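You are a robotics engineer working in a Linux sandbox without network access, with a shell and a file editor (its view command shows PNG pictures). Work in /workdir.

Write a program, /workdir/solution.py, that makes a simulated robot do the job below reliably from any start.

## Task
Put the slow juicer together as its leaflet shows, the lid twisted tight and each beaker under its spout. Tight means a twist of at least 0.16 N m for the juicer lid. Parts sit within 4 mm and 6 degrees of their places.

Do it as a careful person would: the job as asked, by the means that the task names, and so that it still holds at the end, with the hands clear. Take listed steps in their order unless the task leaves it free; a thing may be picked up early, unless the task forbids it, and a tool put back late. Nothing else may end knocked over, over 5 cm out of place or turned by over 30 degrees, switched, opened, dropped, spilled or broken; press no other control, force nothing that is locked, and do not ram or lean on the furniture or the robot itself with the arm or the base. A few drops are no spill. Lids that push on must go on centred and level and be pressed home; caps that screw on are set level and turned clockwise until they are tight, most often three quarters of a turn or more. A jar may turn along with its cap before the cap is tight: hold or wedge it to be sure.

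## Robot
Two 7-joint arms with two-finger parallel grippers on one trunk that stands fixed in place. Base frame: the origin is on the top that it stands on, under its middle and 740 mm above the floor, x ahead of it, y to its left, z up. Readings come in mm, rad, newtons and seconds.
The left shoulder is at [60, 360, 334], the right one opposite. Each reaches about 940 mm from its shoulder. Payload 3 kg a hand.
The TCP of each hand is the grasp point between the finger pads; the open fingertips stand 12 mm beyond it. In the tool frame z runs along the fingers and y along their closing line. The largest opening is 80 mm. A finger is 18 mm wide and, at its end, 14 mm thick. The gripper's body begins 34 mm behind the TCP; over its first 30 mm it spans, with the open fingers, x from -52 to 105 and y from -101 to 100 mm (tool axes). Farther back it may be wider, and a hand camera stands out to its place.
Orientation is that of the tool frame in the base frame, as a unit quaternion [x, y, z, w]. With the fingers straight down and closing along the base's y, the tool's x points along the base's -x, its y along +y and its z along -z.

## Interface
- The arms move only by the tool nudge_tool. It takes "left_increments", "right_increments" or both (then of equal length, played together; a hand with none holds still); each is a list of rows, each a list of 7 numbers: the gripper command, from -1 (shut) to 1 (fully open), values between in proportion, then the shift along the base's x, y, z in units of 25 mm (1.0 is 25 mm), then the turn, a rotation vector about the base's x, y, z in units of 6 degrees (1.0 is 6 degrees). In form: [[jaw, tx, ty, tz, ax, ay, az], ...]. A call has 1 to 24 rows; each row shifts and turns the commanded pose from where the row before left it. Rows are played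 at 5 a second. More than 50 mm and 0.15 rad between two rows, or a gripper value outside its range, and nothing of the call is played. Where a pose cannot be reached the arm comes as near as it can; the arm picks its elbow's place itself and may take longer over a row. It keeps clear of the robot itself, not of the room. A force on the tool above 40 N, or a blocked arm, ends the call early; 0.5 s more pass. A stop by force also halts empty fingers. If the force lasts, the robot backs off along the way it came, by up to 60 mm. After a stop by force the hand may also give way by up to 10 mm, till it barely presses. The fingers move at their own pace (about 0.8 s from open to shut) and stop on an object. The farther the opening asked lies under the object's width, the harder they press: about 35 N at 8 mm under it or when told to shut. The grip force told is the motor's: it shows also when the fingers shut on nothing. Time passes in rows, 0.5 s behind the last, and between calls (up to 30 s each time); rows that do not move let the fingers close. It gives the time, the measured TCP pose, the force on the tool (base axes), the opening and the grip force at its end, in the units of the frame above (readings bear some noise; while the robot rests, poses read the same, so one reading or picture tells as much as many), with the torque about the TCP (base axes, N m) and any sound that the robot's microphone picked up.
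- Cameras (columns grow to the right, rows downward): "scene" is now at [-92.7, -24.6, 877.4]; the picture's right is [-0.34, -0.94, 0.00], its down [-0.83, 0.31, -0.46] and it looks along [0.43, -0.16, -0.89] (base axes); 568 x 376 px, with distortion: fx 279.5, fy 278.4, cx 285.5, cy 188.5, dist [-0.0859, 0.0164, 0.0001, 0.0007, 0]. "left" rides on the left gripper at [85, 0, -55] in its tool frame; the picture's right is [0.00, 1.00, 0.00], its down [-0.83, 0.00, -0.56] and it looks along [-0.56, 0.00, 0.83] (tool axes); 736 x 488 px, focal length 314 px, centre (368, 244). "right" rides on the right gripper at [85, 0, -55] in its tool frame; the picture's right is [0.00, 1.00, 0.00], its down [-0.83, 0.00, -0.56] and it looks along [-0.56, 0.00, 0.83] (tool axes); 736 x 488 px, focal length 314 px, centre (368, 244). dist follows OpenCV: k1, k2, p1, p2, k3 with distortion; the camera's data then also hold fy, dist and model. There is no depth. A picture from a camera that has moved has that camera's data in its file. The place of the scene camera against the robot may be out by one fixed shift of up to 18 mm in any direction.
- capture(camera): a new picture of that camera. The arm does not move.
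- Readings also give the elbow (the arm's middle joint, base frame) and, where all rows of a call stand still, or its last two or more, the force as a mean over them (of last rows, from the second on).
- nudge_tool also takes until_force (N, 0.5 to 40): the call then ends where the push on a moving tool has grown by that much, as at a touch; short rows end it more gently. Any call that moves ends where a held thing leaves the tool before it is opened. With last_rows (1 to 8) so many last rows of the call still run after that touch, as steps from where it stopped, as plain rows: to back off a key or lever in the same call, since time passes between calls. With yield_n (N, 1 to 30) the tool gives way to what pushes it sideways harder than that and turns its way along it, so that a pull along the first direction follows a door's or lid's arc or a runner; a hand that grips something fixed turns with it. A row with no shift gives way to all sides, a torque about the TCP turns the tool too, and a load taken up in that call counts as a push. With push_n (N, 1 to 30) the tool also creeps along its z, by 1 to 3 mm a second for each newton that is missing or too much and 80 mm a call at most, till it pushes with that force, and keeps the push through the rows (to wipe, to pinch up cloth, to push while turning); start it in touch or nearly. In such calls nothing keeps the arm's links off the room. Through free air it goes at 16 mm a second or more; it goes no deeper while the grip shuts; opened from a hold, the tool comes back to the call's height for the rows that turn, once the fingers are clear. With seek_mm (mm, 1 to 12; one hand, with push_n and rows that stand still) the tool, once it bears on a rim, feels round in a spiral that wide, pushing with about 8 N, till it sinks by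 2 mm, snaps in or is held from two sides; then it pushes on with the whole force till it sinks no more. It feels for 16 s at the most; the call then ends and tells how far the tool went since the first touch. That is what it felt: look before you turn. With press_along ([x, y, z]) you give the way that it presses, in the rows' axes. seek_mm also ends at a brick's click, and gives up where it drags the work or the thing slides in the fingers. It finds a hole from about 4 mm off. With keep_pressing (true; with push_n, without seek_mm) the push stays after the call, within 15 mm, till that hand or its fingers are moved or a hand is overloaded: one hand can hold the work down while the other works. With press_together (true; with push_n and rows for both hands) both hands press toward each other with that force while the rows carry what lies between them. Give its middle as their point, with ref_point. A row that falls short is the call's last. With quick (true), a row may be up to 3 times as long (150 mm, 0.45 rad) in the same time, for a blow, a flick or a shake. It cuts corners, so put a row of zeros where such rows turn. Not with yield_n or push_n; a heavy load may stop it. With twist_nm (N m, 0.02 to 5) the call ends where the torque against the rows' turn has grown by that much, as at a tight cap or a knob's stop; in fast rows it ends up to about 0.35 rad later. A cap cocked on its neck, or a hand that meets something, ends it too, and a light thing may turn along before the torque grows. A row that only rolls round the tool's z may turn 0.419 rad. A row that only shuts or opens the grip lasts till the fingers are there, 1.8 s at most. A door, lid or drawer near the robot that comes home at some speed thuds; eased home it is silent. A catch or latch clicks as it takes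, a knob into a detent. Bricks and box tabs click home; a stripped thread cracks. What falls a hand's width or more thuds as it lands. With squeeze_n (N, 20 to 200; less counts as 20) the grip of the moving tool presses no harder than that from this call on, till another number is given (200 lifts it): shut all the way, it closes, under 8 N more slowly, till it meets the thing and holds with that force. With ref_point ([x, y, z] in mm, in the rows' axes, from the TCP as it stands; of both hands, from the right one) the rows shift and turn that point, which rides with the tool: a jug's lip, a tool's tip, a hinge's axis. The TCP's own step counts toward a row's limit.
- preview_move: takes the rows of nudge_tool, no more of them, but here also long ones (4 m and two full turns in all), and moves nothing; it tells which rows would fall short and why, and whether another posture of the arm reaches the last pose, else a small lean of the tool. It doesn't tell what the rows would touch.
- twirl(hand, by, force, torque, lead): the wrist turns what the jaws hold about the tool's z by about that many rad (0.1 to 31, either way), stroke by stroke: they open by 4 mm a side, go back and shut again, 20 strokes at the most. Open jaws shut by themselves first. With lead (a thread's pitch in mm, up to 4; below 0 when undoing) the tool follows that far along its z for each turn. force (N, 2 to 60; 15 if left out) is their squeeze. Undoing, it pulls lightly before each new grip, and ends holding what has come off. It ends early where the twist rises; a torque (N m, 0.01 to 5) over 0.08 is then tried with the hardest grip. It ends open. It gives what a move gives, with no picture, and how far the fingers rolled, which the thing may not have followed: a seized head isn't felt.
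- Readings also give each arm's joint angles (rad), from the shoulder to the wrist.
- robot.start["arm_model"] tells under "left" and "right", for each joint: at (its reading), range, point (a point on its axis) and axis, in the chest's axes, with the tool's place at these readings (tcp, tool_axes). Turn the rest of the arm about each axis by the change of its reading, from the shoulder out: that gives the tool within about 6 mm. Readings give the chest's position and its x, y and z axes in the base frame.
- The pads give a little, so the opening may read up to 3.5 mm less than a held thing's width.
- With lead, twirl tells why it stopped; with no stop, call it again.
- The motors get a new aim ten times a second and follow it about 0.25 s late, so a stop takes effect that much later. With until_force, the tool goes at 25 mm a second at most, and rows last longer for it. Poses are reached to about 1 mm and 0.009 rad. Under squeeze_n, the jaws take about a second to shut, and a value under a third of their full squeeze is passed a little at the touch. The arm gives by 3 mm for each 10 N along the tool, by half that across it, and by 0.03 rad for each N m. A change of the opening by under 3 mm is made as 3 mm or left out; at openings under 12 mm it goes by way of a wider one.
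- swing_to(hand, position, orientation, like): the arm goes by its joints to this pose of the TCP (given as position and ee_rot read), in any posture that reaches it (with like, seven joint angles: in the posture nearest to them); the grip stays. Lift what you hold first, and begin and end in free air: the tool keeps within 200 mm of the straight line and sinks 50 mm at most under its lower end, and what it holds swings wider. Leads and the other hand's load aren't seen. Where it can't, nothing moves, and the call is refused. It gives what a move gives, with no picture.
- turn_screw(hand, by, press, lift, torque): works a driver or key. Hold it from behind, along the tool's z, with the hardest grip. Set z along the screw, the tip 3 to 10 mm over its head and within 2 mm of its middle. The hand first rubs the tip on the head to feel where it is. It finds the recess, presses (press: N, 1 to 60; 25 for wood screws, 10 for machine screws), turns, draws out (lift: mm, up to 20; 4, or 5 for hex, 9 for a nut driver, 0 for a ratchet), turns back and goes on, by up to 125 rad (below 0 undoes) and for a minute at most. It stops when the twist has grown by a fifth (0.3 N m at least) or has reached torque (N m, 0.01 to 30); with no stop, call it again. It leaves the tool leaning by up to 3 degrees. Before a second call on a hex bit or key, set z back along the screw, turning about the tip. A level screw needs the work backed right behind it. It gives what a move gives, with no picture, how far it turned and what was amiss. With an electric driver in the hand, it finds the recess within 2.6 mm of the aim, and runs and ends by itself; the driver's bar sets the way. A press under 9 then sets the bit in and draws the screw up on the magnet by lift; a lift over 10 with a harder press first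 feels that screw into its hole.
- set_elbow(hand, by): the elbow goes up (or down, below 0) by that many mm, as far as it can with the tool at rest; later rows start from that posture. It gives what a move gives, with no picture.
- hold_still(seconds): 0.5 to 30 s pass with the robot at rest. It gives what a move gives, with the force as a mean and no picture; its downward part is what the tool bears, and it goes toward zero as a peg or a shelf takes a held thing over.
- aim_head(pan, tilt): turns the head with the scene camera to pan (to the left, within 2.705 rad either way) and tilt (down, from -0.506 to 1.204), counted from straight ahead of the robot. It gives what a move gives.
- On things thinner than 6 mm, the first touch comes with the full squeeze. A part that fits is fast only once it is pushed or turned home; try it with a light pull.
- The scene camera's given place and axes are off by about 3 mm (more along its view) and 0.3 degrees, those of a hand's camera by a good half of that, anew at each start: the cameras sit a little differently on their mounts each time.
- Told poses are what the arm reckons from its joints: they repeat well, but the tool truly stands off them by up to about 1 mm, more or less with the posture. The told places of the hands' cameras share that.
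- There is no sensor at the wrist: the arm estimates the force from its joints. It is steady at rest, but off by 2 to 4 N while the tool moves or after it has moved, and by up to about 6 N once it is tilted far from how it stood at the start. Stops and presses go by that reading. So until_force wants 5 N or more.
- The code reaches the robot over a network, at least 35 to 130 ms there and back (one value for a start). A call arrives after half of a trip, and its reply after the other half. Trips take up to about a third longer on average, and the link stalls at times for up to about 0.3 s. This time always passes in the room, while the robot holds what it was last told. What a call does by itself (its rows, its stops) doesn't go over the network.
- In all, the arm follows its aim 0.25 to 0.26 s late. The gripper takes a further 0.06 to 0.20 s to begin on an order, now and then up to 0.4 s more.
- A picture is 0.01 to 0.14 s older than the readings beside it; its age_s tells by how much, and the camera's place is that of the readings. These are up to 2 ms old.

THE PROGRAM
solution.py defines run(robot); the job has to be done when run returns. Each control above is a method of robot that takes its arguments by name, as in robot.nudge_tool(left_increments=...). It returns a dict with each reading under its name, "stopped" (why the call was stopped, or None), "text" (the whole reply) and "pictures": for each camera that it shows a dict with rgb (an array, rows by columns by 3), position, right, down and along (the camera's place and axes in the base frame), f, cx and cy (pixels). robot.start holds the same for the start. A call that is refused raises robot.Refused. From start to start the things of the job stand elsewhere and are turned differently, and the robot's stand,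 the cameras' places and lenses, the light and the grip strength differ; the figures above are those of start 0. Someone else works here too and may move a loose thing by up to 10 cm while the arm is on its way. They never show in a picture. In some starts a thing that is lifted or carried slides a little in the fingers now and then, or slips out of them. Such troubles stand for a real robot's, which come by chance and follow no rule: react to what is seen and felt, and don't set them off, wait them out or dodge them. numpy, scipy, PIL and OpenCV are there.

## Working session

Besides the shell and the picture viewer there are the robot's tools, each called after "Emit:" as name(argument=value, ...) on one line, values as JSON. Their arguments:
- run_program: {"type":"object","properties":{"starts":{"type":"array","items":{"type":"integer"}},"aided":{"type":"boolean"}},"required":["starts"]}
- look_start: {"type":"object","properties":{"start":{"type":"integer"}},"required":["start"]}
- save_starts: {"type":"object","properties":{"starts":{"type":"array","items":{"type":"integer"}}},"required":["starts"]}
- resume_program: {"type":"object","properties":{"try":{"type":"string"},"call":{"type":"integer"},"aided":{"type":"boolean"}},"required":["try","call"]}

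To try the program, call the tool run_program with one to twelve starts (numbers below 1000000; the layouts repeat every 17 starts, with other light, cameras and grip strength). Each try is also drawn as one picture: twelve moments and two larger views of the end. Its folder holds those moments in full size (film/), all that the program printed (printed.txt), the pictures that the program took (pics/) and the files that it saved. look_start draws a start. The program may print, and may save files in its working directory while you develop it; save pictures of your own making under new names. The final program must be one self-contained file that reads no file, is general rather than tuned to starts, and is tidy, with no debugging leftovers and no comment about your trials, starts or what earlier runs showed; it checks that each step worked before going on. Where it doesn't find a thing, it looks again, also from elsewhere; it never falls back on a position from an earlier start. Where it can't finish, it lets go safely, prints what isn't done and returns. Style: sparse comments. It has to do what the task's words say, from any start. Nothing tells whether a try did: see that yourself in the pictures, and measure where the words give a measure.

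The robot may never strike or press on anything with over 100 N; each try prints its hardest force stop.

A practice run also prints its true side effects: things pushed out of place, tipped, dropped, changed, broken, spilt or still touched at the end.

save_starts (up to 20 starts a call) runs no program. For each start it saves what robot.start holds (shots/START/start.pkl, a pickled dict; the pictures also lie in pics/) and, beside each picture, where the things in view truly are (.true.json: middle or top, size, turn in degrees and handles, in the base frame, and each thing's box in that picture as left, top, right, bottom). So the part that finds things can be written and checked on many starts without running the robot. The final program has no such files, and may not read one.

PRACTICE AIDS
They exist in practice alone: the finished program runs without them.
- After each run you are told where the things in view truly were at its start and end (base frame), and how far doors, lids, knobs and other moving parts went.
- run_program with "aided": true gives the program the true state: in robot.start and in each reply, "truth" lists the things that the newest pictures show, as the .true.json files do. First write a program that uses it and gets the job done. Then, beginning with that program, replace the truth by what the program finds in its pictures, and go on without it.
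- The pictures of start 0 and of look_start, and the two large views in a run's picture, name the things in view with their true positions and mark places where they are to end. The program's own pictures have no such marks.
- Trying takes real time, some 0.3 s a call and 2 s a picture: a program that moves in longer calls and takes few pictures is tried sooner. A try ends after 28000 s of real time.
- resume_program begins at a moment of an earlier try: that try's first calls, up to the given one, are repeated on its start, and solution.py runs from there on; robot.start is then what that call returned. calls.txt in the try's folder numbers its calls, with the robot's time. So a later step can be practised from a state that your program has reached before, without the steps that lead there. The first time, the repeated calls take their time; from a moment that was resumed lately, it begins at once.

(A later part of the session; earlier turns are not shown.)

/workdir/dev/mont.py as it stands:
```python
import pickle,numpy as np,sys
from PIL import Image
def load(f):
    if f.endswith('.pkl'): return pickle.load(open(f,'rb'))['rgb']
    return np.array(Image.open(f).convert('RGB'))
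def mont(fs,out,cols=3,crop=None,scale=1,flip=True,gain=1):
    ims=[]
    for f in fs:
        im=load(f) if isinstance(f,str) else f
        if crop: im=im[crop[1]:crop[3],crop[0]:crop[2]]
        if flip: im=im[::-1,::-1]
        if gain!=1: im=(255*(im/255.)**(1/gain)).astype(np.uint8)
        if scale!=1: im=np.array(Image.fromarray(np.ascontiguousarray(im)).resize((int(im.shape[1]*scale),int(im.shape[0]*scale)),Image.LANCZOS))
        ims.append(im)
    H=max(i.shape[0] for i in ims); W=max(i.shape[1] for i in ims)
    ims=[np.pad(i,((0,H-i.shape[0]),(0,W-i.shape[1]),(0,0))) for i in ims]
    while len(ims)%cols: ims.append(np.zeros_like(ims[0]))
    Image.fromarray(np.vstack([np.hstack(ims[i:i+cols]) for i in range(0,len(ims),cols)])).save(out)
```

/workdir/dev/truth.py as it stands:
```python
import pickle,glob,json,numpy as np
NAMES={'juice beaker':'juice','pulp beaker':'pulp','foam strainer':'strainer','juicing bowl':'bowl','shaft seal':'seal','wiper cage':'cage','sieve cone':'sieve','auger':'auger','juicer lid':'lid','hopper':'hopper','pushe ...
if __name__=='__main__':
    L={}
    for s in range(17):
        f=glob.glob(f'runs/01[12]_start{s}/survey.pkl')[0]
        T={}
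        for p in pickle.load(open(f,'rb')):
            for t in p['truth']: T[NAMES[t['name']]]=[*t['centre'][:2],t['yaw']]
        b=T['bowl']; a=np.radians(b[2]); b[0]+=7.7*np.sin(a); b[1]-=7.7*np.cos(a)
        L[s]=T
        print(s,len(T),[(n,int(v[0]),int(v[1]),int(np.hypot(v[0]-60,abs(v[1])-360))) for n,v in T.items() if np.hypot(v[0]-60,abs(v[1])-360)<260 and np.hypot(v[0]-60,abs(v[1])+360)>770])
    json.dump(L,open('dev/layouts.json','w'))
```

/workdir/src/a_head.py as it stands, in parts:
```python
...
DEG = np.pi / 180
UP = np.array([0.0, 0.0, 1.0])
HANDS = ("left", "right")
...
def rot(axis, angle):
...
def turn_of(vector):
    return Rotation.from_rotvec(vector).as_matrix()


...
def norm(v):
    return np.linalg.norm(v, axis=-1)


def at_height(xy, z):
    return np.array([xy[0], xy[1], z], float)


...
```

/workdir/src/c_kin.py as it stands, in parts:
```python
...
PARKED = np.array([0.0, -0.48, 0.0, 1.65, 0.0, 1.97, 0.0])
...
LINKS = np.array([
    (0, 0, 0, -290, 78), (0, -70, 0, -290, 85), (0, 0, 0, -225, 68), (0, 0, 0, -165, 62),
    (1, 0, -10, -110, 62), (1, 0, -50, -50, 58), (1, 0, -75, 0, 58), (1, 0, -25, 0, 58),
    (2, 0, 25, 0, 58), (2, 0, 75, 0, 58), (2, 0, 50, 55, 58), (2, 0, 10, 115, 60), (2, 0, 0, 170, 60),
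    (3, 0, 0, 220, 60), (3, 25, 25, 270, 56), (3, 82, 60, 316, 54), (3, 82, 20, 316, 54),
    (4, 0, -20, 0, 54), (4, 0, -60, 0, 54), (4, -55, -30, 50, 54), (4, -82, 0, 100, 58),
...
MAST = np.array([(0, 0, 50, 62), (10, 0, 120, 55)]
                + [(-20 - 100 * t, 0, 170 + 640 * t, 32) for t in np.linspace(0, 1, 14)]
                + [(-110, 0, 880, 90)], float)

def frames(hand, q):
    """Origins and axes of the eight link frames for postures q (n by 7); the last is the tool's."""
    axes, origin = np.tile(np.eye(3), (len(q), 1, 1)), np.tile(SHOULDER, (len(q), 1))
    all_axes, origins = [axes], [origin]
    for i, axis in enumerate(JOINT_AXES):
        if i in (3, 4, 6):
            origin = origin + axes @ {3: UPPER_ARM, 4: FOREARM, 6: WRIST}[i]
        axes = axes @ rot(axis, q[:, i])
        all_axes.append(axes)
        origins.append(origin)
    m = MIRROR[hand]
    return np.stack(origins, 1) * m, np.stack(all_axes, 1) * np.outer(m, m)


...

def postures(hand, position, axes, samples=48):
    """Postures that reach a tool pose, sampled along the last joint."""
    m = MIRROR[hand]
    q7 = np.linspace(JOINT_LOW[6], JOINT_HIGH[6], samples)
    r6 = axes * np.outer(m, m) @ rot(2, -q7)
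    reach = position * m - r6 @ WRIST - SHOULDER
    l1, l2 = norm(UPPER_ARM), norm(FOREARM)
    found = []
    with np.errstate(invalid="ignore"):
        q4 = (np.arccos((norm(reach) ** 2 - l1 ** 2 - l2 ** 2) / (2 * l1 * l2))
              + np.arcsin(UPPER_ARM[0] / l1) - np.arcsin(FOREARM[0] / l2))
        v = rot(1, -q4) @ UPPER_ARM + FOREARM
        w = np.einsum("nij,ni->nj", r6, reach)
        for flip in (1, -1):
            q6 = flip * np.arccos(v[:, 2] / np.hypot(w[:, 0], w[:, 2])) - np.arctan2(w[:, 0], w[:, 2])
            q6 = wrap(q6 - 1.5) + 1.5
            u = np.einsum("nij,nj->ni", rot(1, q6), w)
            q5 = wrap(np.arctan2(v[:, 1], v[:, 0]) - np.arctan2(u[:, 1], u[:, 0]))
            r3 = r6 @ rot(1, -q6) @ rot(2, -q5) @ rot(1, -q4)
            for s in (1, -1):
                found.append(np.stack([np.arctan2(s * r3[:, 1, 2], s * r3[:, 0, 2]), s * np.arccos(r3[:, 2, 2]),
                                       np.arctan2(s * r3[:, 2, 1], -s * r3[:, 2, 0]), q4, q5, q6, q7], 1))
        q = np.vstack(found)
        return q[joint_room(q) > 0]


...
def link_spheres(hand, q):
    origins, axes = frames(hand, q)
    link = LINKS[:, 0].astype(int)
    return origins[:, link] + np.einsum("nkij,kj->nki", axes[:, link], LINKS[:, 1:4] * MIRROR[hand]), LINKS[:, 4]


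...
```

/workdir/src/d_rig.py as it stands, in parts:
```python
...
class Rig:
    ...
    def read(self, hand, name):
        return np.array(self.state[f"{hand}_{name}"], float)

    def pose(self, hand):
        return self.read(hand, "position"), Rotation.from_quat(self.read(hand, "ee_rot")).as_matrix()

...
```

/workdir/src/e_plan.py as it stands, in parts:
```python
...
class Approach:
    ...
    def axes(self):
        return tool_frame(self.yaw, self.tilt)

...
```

View /tmp/m.png

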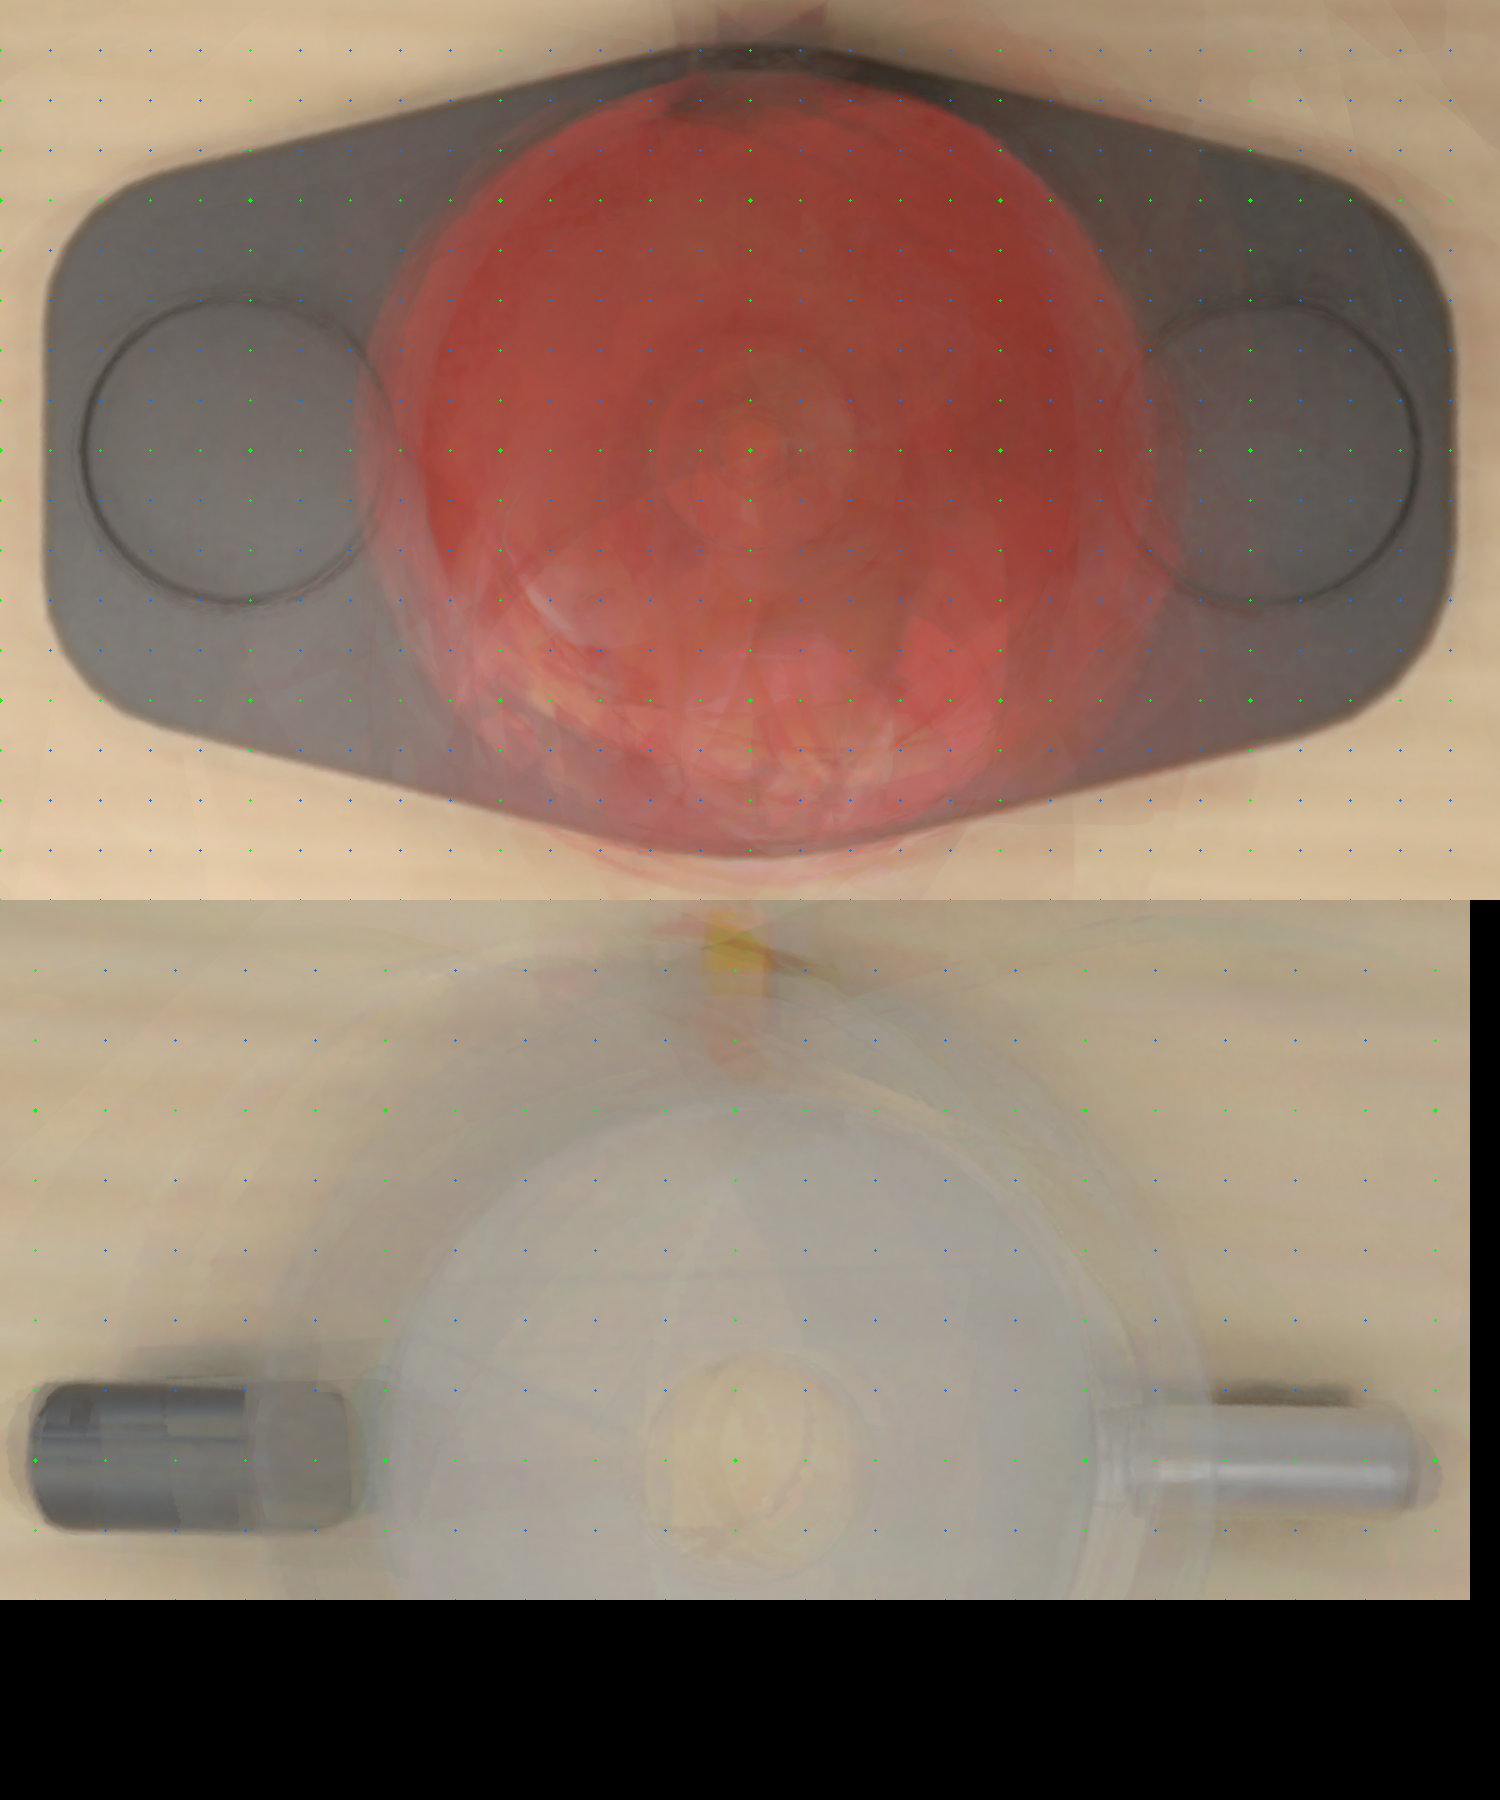

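```bash
cd /workdir && python - <<'EOF'
import pickle
p=pickle.load(open('runs/011_start6/survey.pkl','rb'))
for q in p:
    for t in q['truth']:
        if 'leaflet' in t['name']: print(t)
    break
print(p[1]['state'].keys())
EOF
cat > src/b_parts.py <<'EOF'


# ---------------------------------------------------------------- the parts
# A part's frame lies at its foot, on its axis. In the base's frame the juice beaker is at +x, the fork at +y.

@dataclass
class Body:
    """A solid of revolution, given by the corners (radius, height) of its section."""
    section: tuple
    opaque: bool = True
    origin: tuple = (0, 0, 0)
    axes: np.ndarray = field(default_factory=lambda: np.eye(3))


@dataclass
class Grip:
    kind: str                   # across the part, inside it or on its wall
    height: float
    width: float
    spare: float                # change of the opening for going round the part
    tilts: tuple = (0,)         # leans of the hand, in degrees

    def opening(self, spare=None):
        spare = self.spare if spare is None else spare
        return float(np.clip(self.width + (-spare if self.kind == "inside" else spare), 0, 80))


@dataclass
class Pose:
    position: np.ndarray
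    axes: np.ndarray = field(default_factory=lambda: np.eye(3))

    @property
    def yaw(self):
        return np.arctan2(self.axes[1, 0] - self.axes[0, 1], self.axes[0, 0] + self.axes[1, 1])

    @property
    def lean(self):
        return np.arccos(min(self.axes[2, 2], 1.0))

    def point(self, local):
        return self.position + np.asarray(local, float) @ self.axes.T

    def local(self, point):
        return (point - self.position) @ self.axes


@dataclass(eq=False)
class Part:
    name: str
    bodies: tuple
    posts: tuple                # upright cylinders (x, y, radius, top) that cover it
    patch: tuple                # a ring (colour, radius, height) that shows from above
    seat: tuple = (0, 0, 0)     # its place in the base's frame
    grip: Grip = None
    lines: tuple = ()           # straight edges
    marks: tuple = ()           # (colour, point, point): strips that tell its turn
    period: float = 0.0         # turn after which it looks the same; 0 for a round part
    pose: Pose = None

    @property
    def radius(self):
        return max(np.hypot(x, y) + r for x, y, r, _ in self.posts)

    @property
    def height(self):
        return max(top for *_, top in self.posts)

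    def standing_posts(self):
        return [(*self.pose.point((x, y, 0))[:2], r, self.pose.position[2] + top) for x, y, r, top in self.posts]


def hoop(inner, outer, low, high):
    return Body(((inner, low), (outer, low), (outer, high), (inner, high), (inner, low)))


def mirrored(line):
    return tuple(np.array(line, float) * (x, y, 1) for x in (1, -1) for y in (1, -1))


def juicer_parts():
    """The base, then the parts in the order of the leaflet."""
    wide, some = (0, 15, -15, 30, -30), (0, 15, -15)
    return {part.name: part for part in (
        Part("base",
             (Body(((65.8, 7), (66, 69.5), (59.6, 99.8), (14.6, 99.5), (14.2, 114), (0, 114))),),
             ((0, 0, 67, 100), (0, 0, 16, 134), (0, 68, 13, 130), (0, -62, 14, 70), (95, 0, 52, 10), (-95, 0, 52, 10)),
             ("red", 40, 100),
             lines=mirrored(((25, 77.1, 7), (112, 56.6, 7))) + mirrored(((141.5, 0, 7), (141.5, 22, 7))),
             marks=(("black", (0, 72, 40), (0, 72, 98)),), period=2 * np.pi),
        Part("juice",
             (Body(((27.2, 1), (29.8, 76.3), (26.8, 76.3), (24.3, 4.4)), False),),
             ((0, 0, 30, 76),), ("glass", 14, 4), (102, 0, 7), Grip("across", 62, 58.5, 21, wide)),
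        Part("pulp",
             (Body(((0, 1), (27.1, 1.5), (29.7, 80.3), (26.7, 80.3), (24.6, 4), (0, 4))),),
             ((0, 0, 30, 80),), ("black", 18, 80.3), (-102, 0, 7), Grip("across", 66, 58.5, 21, wide)),
        Part("strainer",
             (Body(((20, 1), (23, 16), (29.7, 16.6), (29.7, 24), (22.1, 24), (22.5, 16))),),
             ((0, 0, 30, 24),), ("orange", 26, 24), (102, 0, 67), Grip("across", 28, 58.8, 21, some)),
        Part("bowl",
             (Body(((16.4, 1), (57.6, 0.6), (57.6, 50), (54.7, 50.2), (55, 4), (16.5, 4)), False),
              Body(((10, 60), (10, 100)), True, (0, 0, 13), rot(1, -np.pi / 2)),
              Body(((7, 60), (7, 96)), True, (0, 0, 13), rot(1, np.pi / 2))),
             ((0, 0, 59, 50), (0, 67, 9, 28), (81, 0, 20, 26), (-81, 0, 20, 26)),
             ("grey", 35, 4), (0, 0, 100), Grip("wall", 41, 3.2, 24),
             marks=(("black", (-72, 0, 13), (-96, 0, 13)), ("orange", (0, 66, 13), (0, 73, 13))), period=2 * np.pi),
        Part("seal",
             (hoop(16.8, 24.7, 0.4, 9),),
             ((0, 0, 25, 9),), ("orange", 21, 9), (0, 0, 104), Grip("across", 14.5, 46.3, 22)),
        Part("cage",
             (hoop(48.4, 52.1, 46.6, 58), hoop(48.6, 52, 0.2, 8)),
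             ((0, 0, 53, 58),), ("grey", 50.2, 58), (0, 0, 104), Grip("inside", 58, 70.5, 22, some),
             lines=mirrored(((5, 50, 10), (5, 50, 45))) + mirrored(((50, 5, 10), (50, 5, 45))),
             marks=(("orange", (0, 50, 12), (0, 50, 42)), ("orange", (0, -50, 12), (0, -50, 42))), period=np.pi),
        Part("sieve",
             (Body(((26.5, 0.5), (31.7, 0.5), (31.3, 10.5), (43, 60), (45.1, 60.5), (45.2, 69.8), (41, 70), (40.9, 60.2),
                    (27.5, 10.3), (26.5, 0.5))),),
             ((0, 0, 46, 70),), ("black", 43, 70), (0, 0, 104), Grip("inside", 69, 53.5, 22, some)),
        Part("auger",
             (Body(((0, 40), (20.9, 40), (20.9, 52.1), (11.8, 60.1), (11.9, 74.1), (0, 74))),),
             ((0, 0, 28, 60), (0, 0, 13, 74)), ("brown", 7, 74), (0, 0, 114), Grip("across", 73, 23.4, 28, wide)),
        Part("lid",
             (Body(((0, 0), (61.4, 0.5), (61.7, 13.9), (56, 14), (58.7, 52.4), (19, 52.4), (19, 50.7))),
              Body(((21.9, 53), (21.9, 91.7), (18.9, 92.2), (18.9, 53)), False)),
             ((0, 0, 62, 53), (0, 0, 22, 92)), ("grey", 42, 52.4), (0, 0, 140), Grip("across", 77, 42.6, 28, some)),
        Part("hopper",
             (Body(((22.9, 0.4), (26, 0.4), (26, 16), (41.7, 36), (38.7, 36.4), (25.3, 19.1), (19, 18.5), (19.4, 16.5),
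                    (22.9, 16), (22.9, 0.4))),),
             ((0, 0, 42, 36),), ("black", 34, 31), (0, 0, 216), Grip("inside", 22, 8.8, 9)),
        Part("pusher",
             (Body(((0, 0), (17.1, 1.6), (17.2, 46), (22.9, 46.3), (22.9, 49.4), (11.7, 51.9), (11.7, 69), (15.6, 70),
                    (15.6, 80.9), (0, 82))),),
             ((0, 0, 23, 52), (0, 0, 16, 82)), ("red", 8, 82), (0, 0, 189), Grip("across", 78, 29.2, 28, wide)))}
EOF
cat > src/f_see.py <<'EOF'


# ---------------------------------------------------------------- seeing

CHANNELS = np.array([[0.6, 0.6, 0.6], [2.0, -2.4, 0.0], [0.0, 1.6, -2.2]], np.float32)


def sample(image, pixels):
    flat = pixels.reshape(-1, 2).astype(np.float32)
    padded = np.resize(flat, (len(flat) // 1024 + 1, 1024, 2))
    values = cv2.remap(image, padded, None, cv2.INTER_LINEAR).reshape(len(padded) * 1024, -1)
    return values[:len(flat)].reshape(*pixels.shape[:-1], values.shape[1])


def blur(image, sigma):
    return cv2.GaussianBlur(image, (0, 0), sigma)


class View:
    """A picture from a hand's camera, with its edges and what the robot itself hides in it."""

    def __init__(self, picture, hand, opening, spheres, error):
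        self.hand = hand
        self.error = error
        self.told = Pose(np.array(picture["position"], float),
                         np.array([picture["right"], picture["down"], picture["along"]], float).T)
        self.focal, self.centre = picture["f"], np.array([picture["cx"], picture["cy"]], float)
        self.rgb = blur(picture["rgb"].astype(np.float32), 0.8)
        mixed = cv2.transform(self.rgb, CHANNELS)
        mixed[..., 1:] = blur(mixed[..., 1:], 0.8)
        dx, dy = cv2.Sobel(mixed, -1, 1, 0), cv2.Sobel(mixed, -1, 0, 1)
        xx, yy, xy = (dx * dx).sum(2), (dy * dy).sum(2), (dx * dy).sum(2)
        level = blur(xx + yy, 2.0) + 2 * np.median(xx + yy) + 1
        self.tensor = np.dstack([xx, yy, xy])
        self.edges = np.dstack([xx - yy, 2 * xy]) / np.maximum(level * 1.3, xx + yy)[..., None]
        self.depth = np.full(xx.shape, 3000, np.float32)
        self.cover(opening, spheres)

    @property
    def camera(self):
        return Pose(self.told.point(self.error[:3]), self.told.axes @ turn_of(self.error[3:]))

    def pixels(self, ahead):
        return ahead[..., :2] / np.maximum(ahead[..., 2:], 1) * self.focal + self.centre

    def project(self, points):
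        return self.pixels(self.camera.local(points))

    def cover(self, opening, spheres):
        centres = self.camera.local(spheres[:, :3])
        around = np.array([(np.cos(a), np.sin(a), 0) for a in np.arange(12) * np.pi / 6])
        for i in np.argsort(-centres[:, 2]):
            if centres[i, 2] > spheres[i, 3]:
                facing = Rotation.align_vectors([centres[i]], [UP])[0].as_matrix()
                self.fill(centres[i] + spheres[i, 3] * around @ facing.T, centres[i, 2])
        mount = Pose(CAMERA_PLACE, CAMERA_AXES)
        for side in (1, -1):
            for piece in FINGER:
                corners = [(x, side * (opening / 2 + y), z) for y, z in piece for x in (-11, 11)]
                self.fill(mount.local(np.array(corners)), 0)

    def fill(self, ahead, depth):
        corners = np.clip(self.pixels(ahead), -3000, 3000).astype(np.int32)
        cv2.fillConvexPoly(self.depth, cv2.convexHull(corners), float(depth))

    def sees(self, points):
        ahead = self.camera.local(points)
        pixels = self.pixels(ahead)
        inside = ((pixels > 3) & (pixels < np.array(self.depth.shape[::-1]) - 4)).all(-1)
        return inside & (ahead[..., 2] > 20) & (ahead[..., 2] < sample(self.depth, pixels)[..., 0])


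def hidden(part, points, eye):
    """Which points the part's opaque bodies hide from the eye, all in the part's frame."""
    covered = np.zeros(len(points), bool)
    for body in part.bodies:
        if body.opaque:
            section = np.array(body.section, float)
            (r0, z0), (r1, z1) = section[:-1].T, section[1:].T
            rise = np.where(z1 == z0, 1e-3, z1 - z0)
            p = (points - body.origin) @ body.axes
            ray = (eye - points) @ body.axes
            ray /= norm(ray)[:, None]
            radius, growth = r0 + (r1 - r0) / rise * (p[:, 2:] - z0), (r1 - r0) / rise * ray[:, 2:]
            a = (ray[:, :2] ** 2).sum(1)[:, None] - growth ** 2
            b = (p[:, :2] * ray[:, :2]).sum(1)[:, None] - radius * growth
            c = (p[:, :2] ** 2).sum(1)[:, None] - radius ** 2
            with np.errstate(invalid="ignore", divide="ignore"):
                reach = (-b + np.array([1, -1])[:, None, None] * np.sqrt(b * b - a * c)) / a
                share = (p[:, 2:] + reach * ray[:, 2:] - z0) / rise
                covered |= ((reach > 0.8) & (share >= 0) & (share <= 1)).any((0, 2))
    return covered


def stroke(start, end, spacing):
    """Points along a straight edge, each with its direction."""
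    start, way = np.asarray(start, float), np.subtract(end, start)
    count = max(1, int(norm(way) / spacing))
    points = start + (np.arange(count)[:, None] + 0.5) / count * way
    return np.hstack([points, np.tile(way / norm(way), (count, 1))])


def circle(radius, height, spacing):
    angle = np.linspace(0, 2 * np.pi, max(12, int(2 * np.pi * radius / spacing)), endpoint=False)
    cos, sin, zero = np.cos(angle), np.sin(angle), np.zeros_like(angle)
    return np.column_stack([radius * cos, radius * sin, zero + height, -sin, cos, zero])


def outline(part, eye, spacing, turned=True):
    """The edges that a part shows to the eye, in its frame; without turned, only those that no turn changes."""
    edges = [stroke(*line, spacing) for line in part.lines if turned]
    for body in part.bodies:
        if not turned and any(body.origin):
            continue
        x, y, z = (eye - body.origin) @ body.axes
        found = [circle(r, h, spacing) for r, h in body.section if r > 0 for _ in [0]][:len(set(body.section))]
        for (r0, z0), (r1, z1) in zip(body.section, body.section[1:]):
            grazing = (r0 + (r1 - r0) / (z1 - z0) * (z - z0)) / (np.hypot(x, y) + 1e-6) if abs(z1 - z0) > 4 else 1
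            for angle in np.arctan2(y, x) + np.array([1, -1]) * np.arccos(grazing) if abs(grazing) < 1 else ():
                cos, sin = np.cos(angle), np.sin(angle)
                found.append(stroke((r0 * cos, r0 * sin, z0), (r1 * cos, r1 * sin, z1), spacing))
        found = np.vstack(found)
        edges.append(np.hstack([body.origin + found[:, :3] @ body.axes.T, found[:, 3:] @ body.axes.T]))
    edges = np.vstack(edges)
    return edges[~hidden(part, edges[:, :3], eye)]


def visible(view, points, others):
    shown = view.sees(points)
    for other in others:
        shown &= ~hidden(other, other.pose.local(points), other.pose.local(view.camera.position))
    return shown


def shown_edges(view, part, pose, others=(), spacing=3.0, turned=True):
    """A part's visible edge points in the room, their normals in the picture and the share of the outline they are."""
    edges = outline(part, pose.local(view.camera.position), spacing, turned)
    points, ways = pose.point(edges[:, :3]), edges[:, 3:] @ pose.axes.T
    shown = visible(view, points, others)
    along = view.project(points[shown] + 0.1 * ways[shown]) - view.project(points[shown])
    return points[shown], along[:, ::-1] * (1, -1) / (norm(along)[:, None] + 1e-9), shown.mean()


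def doubled(normals):
    return np.stack([normals[..., 0] ** 2 - normals[..., 1] ** 2, 2 * normals[..., 0] * normals[..., 1]], -1)
EOF
python - <<'EOF'
s=open('/workdir/src/c_kin.py').read()
s=s.replace('''

def frames(hand, q):''','''CAMERA_PLACE = np.array([85.0, 0.0, -55.0])
CAMERA_AXES = np.array([(0, 1, 0), (-0.829, 0, -0.559), (-0.559, 0, 0.829)]).T
# Convex pieces of a finger, as corners (distance from its pad, tool z).
FINGER = (((-2, 14), (15, 14), (17, -6), (-2, -8)), ((2, -6), (17, -6), (29, -24), (28, -40), (12, -40), (12, -20)))


def frames(hand, q):''',1)
open('/workdir/src/c_kin.py','w').write(s)
EOF
cat > dev/lib.py <<'EOF'
import sys,json,time,pickle,glob,os
os.environ['OMP_NUM_THREADS']='1'
for _n in 'a_head dbg b_parts c_kin d_rig e_plan f_see'.split(): exec(compile(open(f'/workdir/src/{_n}.py').read(),_n,'exec'))
sys.path.insert(0,'/workdir/dev')
from truth import NAMES
from mont import mont
PARTS=juicer_parts()
def truepose(truth,n):
    for t in truth:
        if NAMES.get(t['name'])==n:
            P=Pose(np.array([*t['centre'][:2],t['foot_top_z'][0]]),rot(2,t['yaw']*DEG)); P.tilt=t['tilt']
            if n=='bowl': P.position=P.point([0,-7.7,0])
            return P
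def mkview(p,err=None):
    h=p['hand']; st=p['state']; sph=[MAST]
    for hh in HANDS:
        q=np.array(st.get(f'{hh}_joint angles',PARKED)); c,r=link_spheres(hh,q[None]); k=LINKS[:,0]<(5 if hh==h else 9); sph.append(np.c_[c[0],r][k])
    v=View(p,h,st[f'{h}_opening'],np.vstack(sph),np.zeros(6) if err is None else err); v.truth=p['truth']; return v
def overlay(v,P,pad=12,size=500,gain=1.5,P2=None):
    uv=v.project(P); lo=np.clip(uv.min(0)-pad,0,None); hi=np.minimum(uv.max(0)+pad,[735,487]); s=size/max(hi-lo)
    rgb=v.rgb.copy(); rgb[v.depth<3000]*=np.array([.8,.8,1.2],np.float32)
    M=np.array([[s,0,-lo[0]*s],[0,s,-lo[1]*s]]); im=cv2.warpAffine((255*(rgb.clip(0,255)/255.)**(1/gain)).astype(np.uint8),M,(size,size),flags=cv2.INTER_CUBIC)
    for u in (uv-lo)*s: cv2.circle(im,(int(u[0]*16),int(u[1]*16)),18,(0,255,0),-1,cv2.LINE_AA,4)
    if P2 is not None:
        for u in (v.project(P2)-lo)*s: cv2.circle(im,(int(u[0]*16),int(u[1]*16)),22,(0,0,255),-1,cv2.LINE_AA,4)
    return im
def survey(s):
    return pickle.load(open(glob.glob(f'/workdir/runs/01[12]_start{s}/survey.pkl')[0],'rb'))[1:]
LAY=json.load(open('/workdir/dev/layouts.json'))
EOF
cat > dev/v1.py <<'EOF'
exec(open('/workdir/dev/lib.py').read())
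X=pickle.load(open('dev/ba.pkl','rb'))
ims=[]
for n in sys.argv[1:]:
    for f in [glob.glob(f'runs/023_start9/{n}_*{k}.pkl')[0] for k in (3,4)]+[f'runs/018_start9/{n}_around.pkl' if n!='base' else 'runs/023_start9/base_right4.pkl']:
        p=pickle.load(open(f,'rb')); v=mkview(p,X[('start9',p['hand'])]); pose=truepose(p['truth'],n); pose.position=pose.position+X[(f.split('/')[1],n,tuple(pose.position))]
        P,N,sh=shown_edges(v,PARTS[n],pose,spacing=4)
        M=np.vstack([pose.point(stroke(a,b,4)[:,:3]) for c,a,b in PARTS[n].marks]) if PARTS[n].marks else None
        ims.append(overlay(v,P,size=600,P2=M))
mont(ims,'/tmp/m.png',cols=3)
EOF
python dev/v1.py base bowl cage
```

```text
dict_keys(['left_position', 'left_ee_rot', 'left_force', 'left_torque', 'left_opening', 'left_grasp_force', 'left_joint angles', 'left_elbow'])
```

View /tmp/m.png

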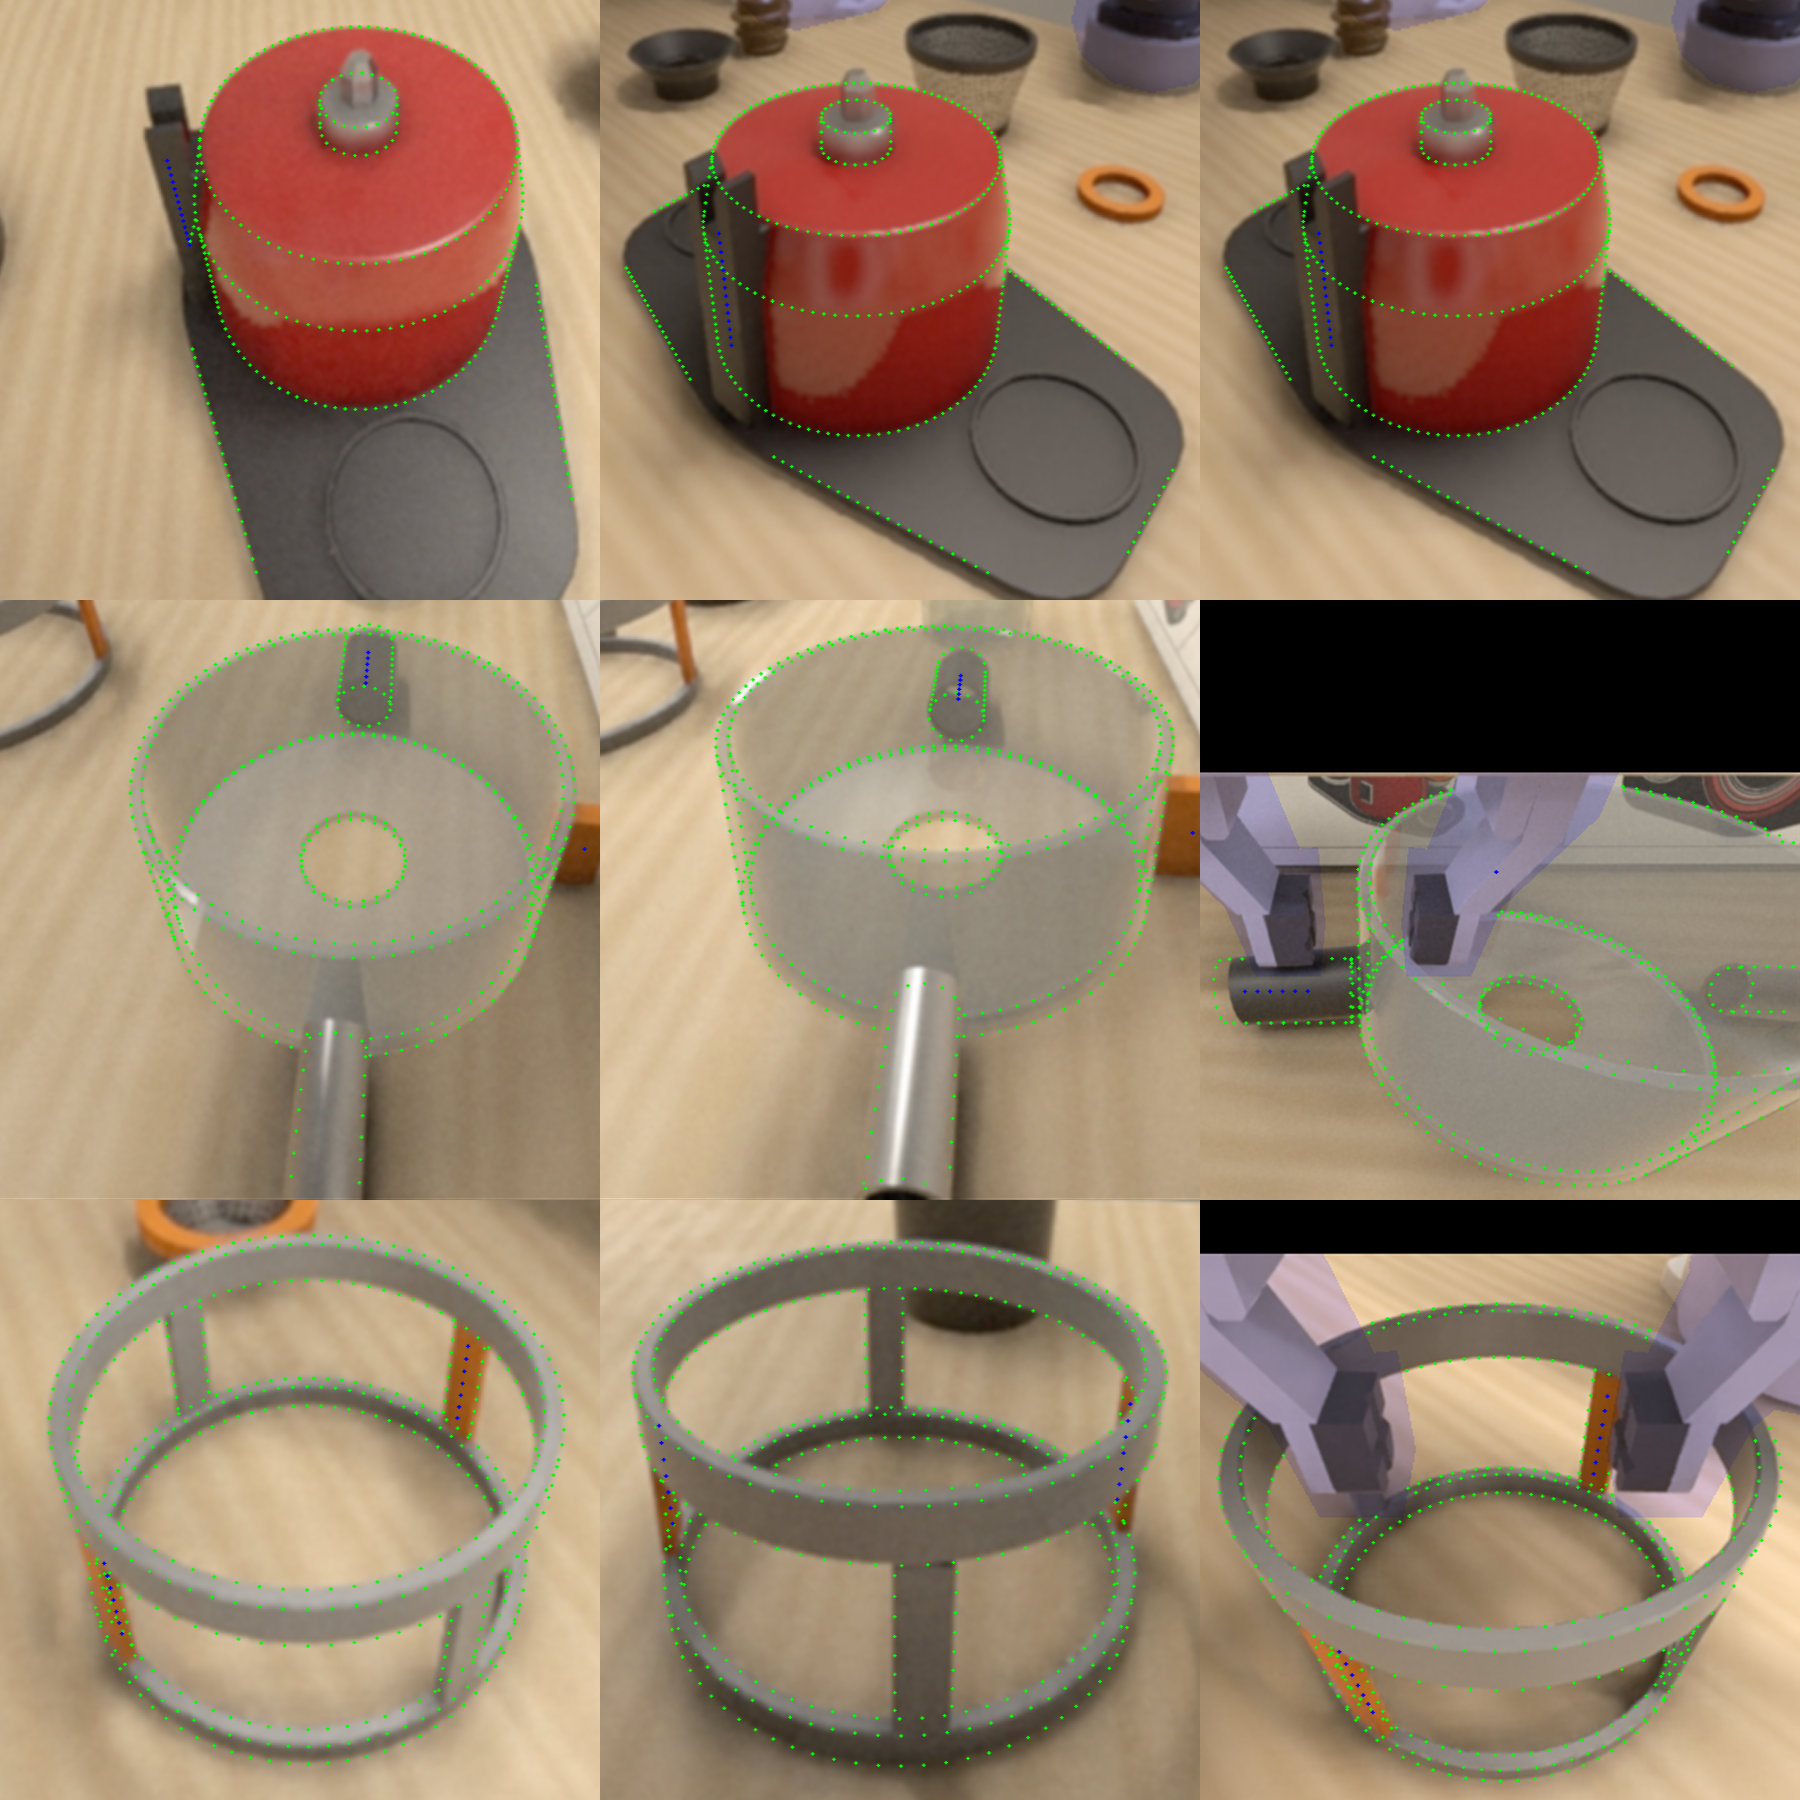

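```bash
cd /workdir && sed -i 's/Body(((10, 60), (10, 100))/Body(((10, 58), (10, 96))/; s/Body(((7, 60), (7, 96))/Body(((7, 58), (7, 96))/' src/b_parts.py && cat > dev/v4.py <<'EOF'
exec(open('/workdir/dev/lib.py').read())
def feat(rgb):
    l=np.log(rgb+8); return np.stack([l[...,0]-l[...,1],l[...,1]-l[...,2],np.log(rgb.max(-1)+8)],-1)
D={}
G=np.array([(x,y,0) for x in range(60,500,12) for y in range(-480,420,12)],float)
for s in range(17):
    V=[mkview(p) for p in survey(s)]; T=LAY[str(s)]
    for h in HANDS:
        F=[feat(sample(v.rgb,v.project(G[v.sees(G)]))) for v in V if v.hand==h]
        w=np.median(np.vstack(F),0); print(s,h,w,[round(float(np.median(f[:,2])),2) for f in F if len(f)]) if s<5 else 0
        for v in V:
            if v.hand!=h: continue
            w2=np.array([w[0],w[1],np.percentile(feat(v.rgb[::8,::8])[...,2],75)])
            def add(n,P):
                P=P[v.sees(P)]
                if len(P)>3: D.setdefault(n,[]).append(np.median(feat(sample(v.rgb,v.project(P)))-w2,0))
            for n,p in PARTS.items():
                pose=Pose(at_height(T[n],0),rot(2,T[n][2]*DEG))
                add(n,pose.point(circle(*p.patch[1:],3)[:,:3]))
                for c,a,b in p.marks:
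                    P=stroke(a,b,1)[:,:3]; add(n+c,pose.point(P[~hidden(p,P,pose.local(v.camera.position))]))
            P=G[v.sees(G)]
            P=P[np.min([norm(P[:,:2]-T[n][:2])-PARTS[n].radius-PARTS[n].height*.6 for n in PARTS],0)>10]
            if len(P): D.setdefault('wood',[]).extend(feat(sample(v.rgb,v.project(P)))[::5]-w2)
            lf=T['leaflet']; add('leaflet',np.array([(lf[0]-108+5,lf[1]+y,6) for y in range(-200,200,10)],float))
            add('wall',np.array([(x,-830,30) for x in range(300,700,10)],float)); add('front',np.array([(745,y,40) for y in range(-500,-250,10)],float))
for n,d in D.items():
    q=np.percentile(np.array(d),[3,20,50,80,97],axis=0).T; print('%-11s'%n,len(d),*q)
EOF
python dev/v4.py
```

```text
0 left [0.2  0.28 5.22] [5.2, 5.26, 5.25, 5.24, 5.12]
0 right [0.21 0.28 5.23] [5.32, 5.25, 5.2, 5.22, 5.16]
1 left [0.19 0.32 5.24] [5.23, 5.25, 5.24, 5.31, 5.19]
1 right [0.2  0.33 5.35] [5.34, 5.43, 5.3, 5.3, 5.34]
2 left [0.17 0.35 5.14] [5.25, 5.1, 5.12, 5.17, 5.16]
2 right [0.17 0.32 5.1 ] [5.18, 5.1, 5.05, 5.07, 5.1]
3 left [0.2  0.28 4.86] [4.89, 4.96, 4.89, 4.82, 4.77]
3 right [0.18 0.3  4.99] [4.99, 5.08, 4.94, 4.94, 5.02]
4 left [0.12 0.22 5.17] [5.13, 5.23, 5.15, 5.17, 5.15]
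4 right [0.14 0.21 5.12] [5.04, 5.16, 5.01, 5.19, 5.2]
base        145 [0.48 0.83 1.06 1.13 1.2 ] [-0.22 -0.18 -0.14 -0.13 -0.12] [-0.5  -0.26 -0.11  0.01  0.09]
baseblack   149 [-0.09 -0.01  0.03  0.08  0.26] [-0.23 -0.19 -0.04  0.01  0.08] [-1.95 -1.7  -1.44 -1.17 -0.83]
juice       108 [-0.12 -0.08 -0.06 -0.05 -0.04] [-0.17 -0.09 -0.06 -0.05 -0.03] [-0.29 -0.2  -0.14 -0.09  0.06]
pulp        82 [-0.18 -0.14 -0.13 -0.12  0.01] [-0.3  -0.27 -0.24 -0.23 -0.22] [-2.91 -2.76 -2.58 -2.25 -1.26]
bowl        161 [-0.13 -0.1  -0.08 -0.07 -0.07] [-0.21 -0.15 -0.13 -0.12 -0.11] [-0.34 -0.29 -0.23 -0.12 -0.01]
bowlorange  152 [0.01 0.21 0.49 0.58 0.62] [-0.12  0.07  0.63  0.87  1.01] [-0.52 -0.43 -0.33 -0.22 -0.03]
hopper      71 [-0.13 -0.11 -0.1  -0.08 -0.02] [-0.22 -0.21 -0.19 -0.18 -0.05] [-2.   -1.85 -1.76 -1.68 -1.36]
wood        13531 [-0.06 -0.01 -0.    0.01  0.03] [-0.1  -0.01  0.01  0.03  0.05] [-0.64 -0.17 -0.01  0.1   0.22]
leaflet     169 [-0.01  0.    0.01  0.02  0.02] [-0.03  0.01  0.02  0.03  0.04] [-0.36 -0.26 -0.13  0.04  0.09]
front       68 [-0.09 -0.08 -0.07 -0.07 -0.06] [-0.16 -0.15 -0.14 -0.14 -0.13] [-0.38 -0.34 -0.28 -0.17 -0.12]
strainer    107 [0.27 0.38 0.42 0.44 0.48] [0.25 0.42 0.52 0.58 0.65] [-0.19 -0.03  0.09  0.19  0.26]
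seal        121 [0.2  0.38 0.42 0.45 0.47] [0.18 0.45 0.54 0.59 0.69] [-0.21 -0.02  0.1   0.19  0.27]
cage        122 [-0.13 -0.11 -0.09 -0.07 -0.03] [-0.22 -0.2  -0.18 -0.12 -0.06] [-0.54 -0.38 -0.25 -0.1   0.04]
cageorange  187 [0.03 0.25 0.45 0.54 0.59] [-0.1   0.12  0.4   0.68  0.87] [-0.66 -0.52 -0.42 -0.29 -0.18]
sieve       108 [-0.1  -0.08 -0.06 -0.04 -0.01] [-0.19 -0.17 -0.13 -0.08 -0.03] [-1.42 -1.27 -0.94 -0.62 -0.41]
auger       68 [0.01 0.11 0.14 0.17 0.18] [-0.09  0.11  0.23  0.29  0.35] [-1.07 -0.75 -0.63 -0.43 -0.25]
lid         116 [-0.16 -0.15 -0.14 -0.14 -0.13] [-0.22 -0.21 -0.2  -0.2  -0.19] [-0.54 -0.45 -0.39 -0.32 -0.21]
pusher      70 [0.38 0.81 0.94 1.02 1.08] [-0.2  -0.17 -0.15 -0.13 -0.12] [-0.49 -0.38 -0.25 -0.13 -0.01]
wall        34 [-0.11 -0.09 -0.08 -0.07 -0.07] [-0.18 -0.16 -0.15 -0.14 -0.13] [-0.33 -0.27 -0.21 -0.14 -0.07]
bowlblack   4 [-0.11 -0.11 -0.11 -0.11 -0.1 ] [-0.23 -0.22 -0.21 -0.2  -0.2 ] [-1.27 -1.23 -1.15 -1.02 -0.94]
```

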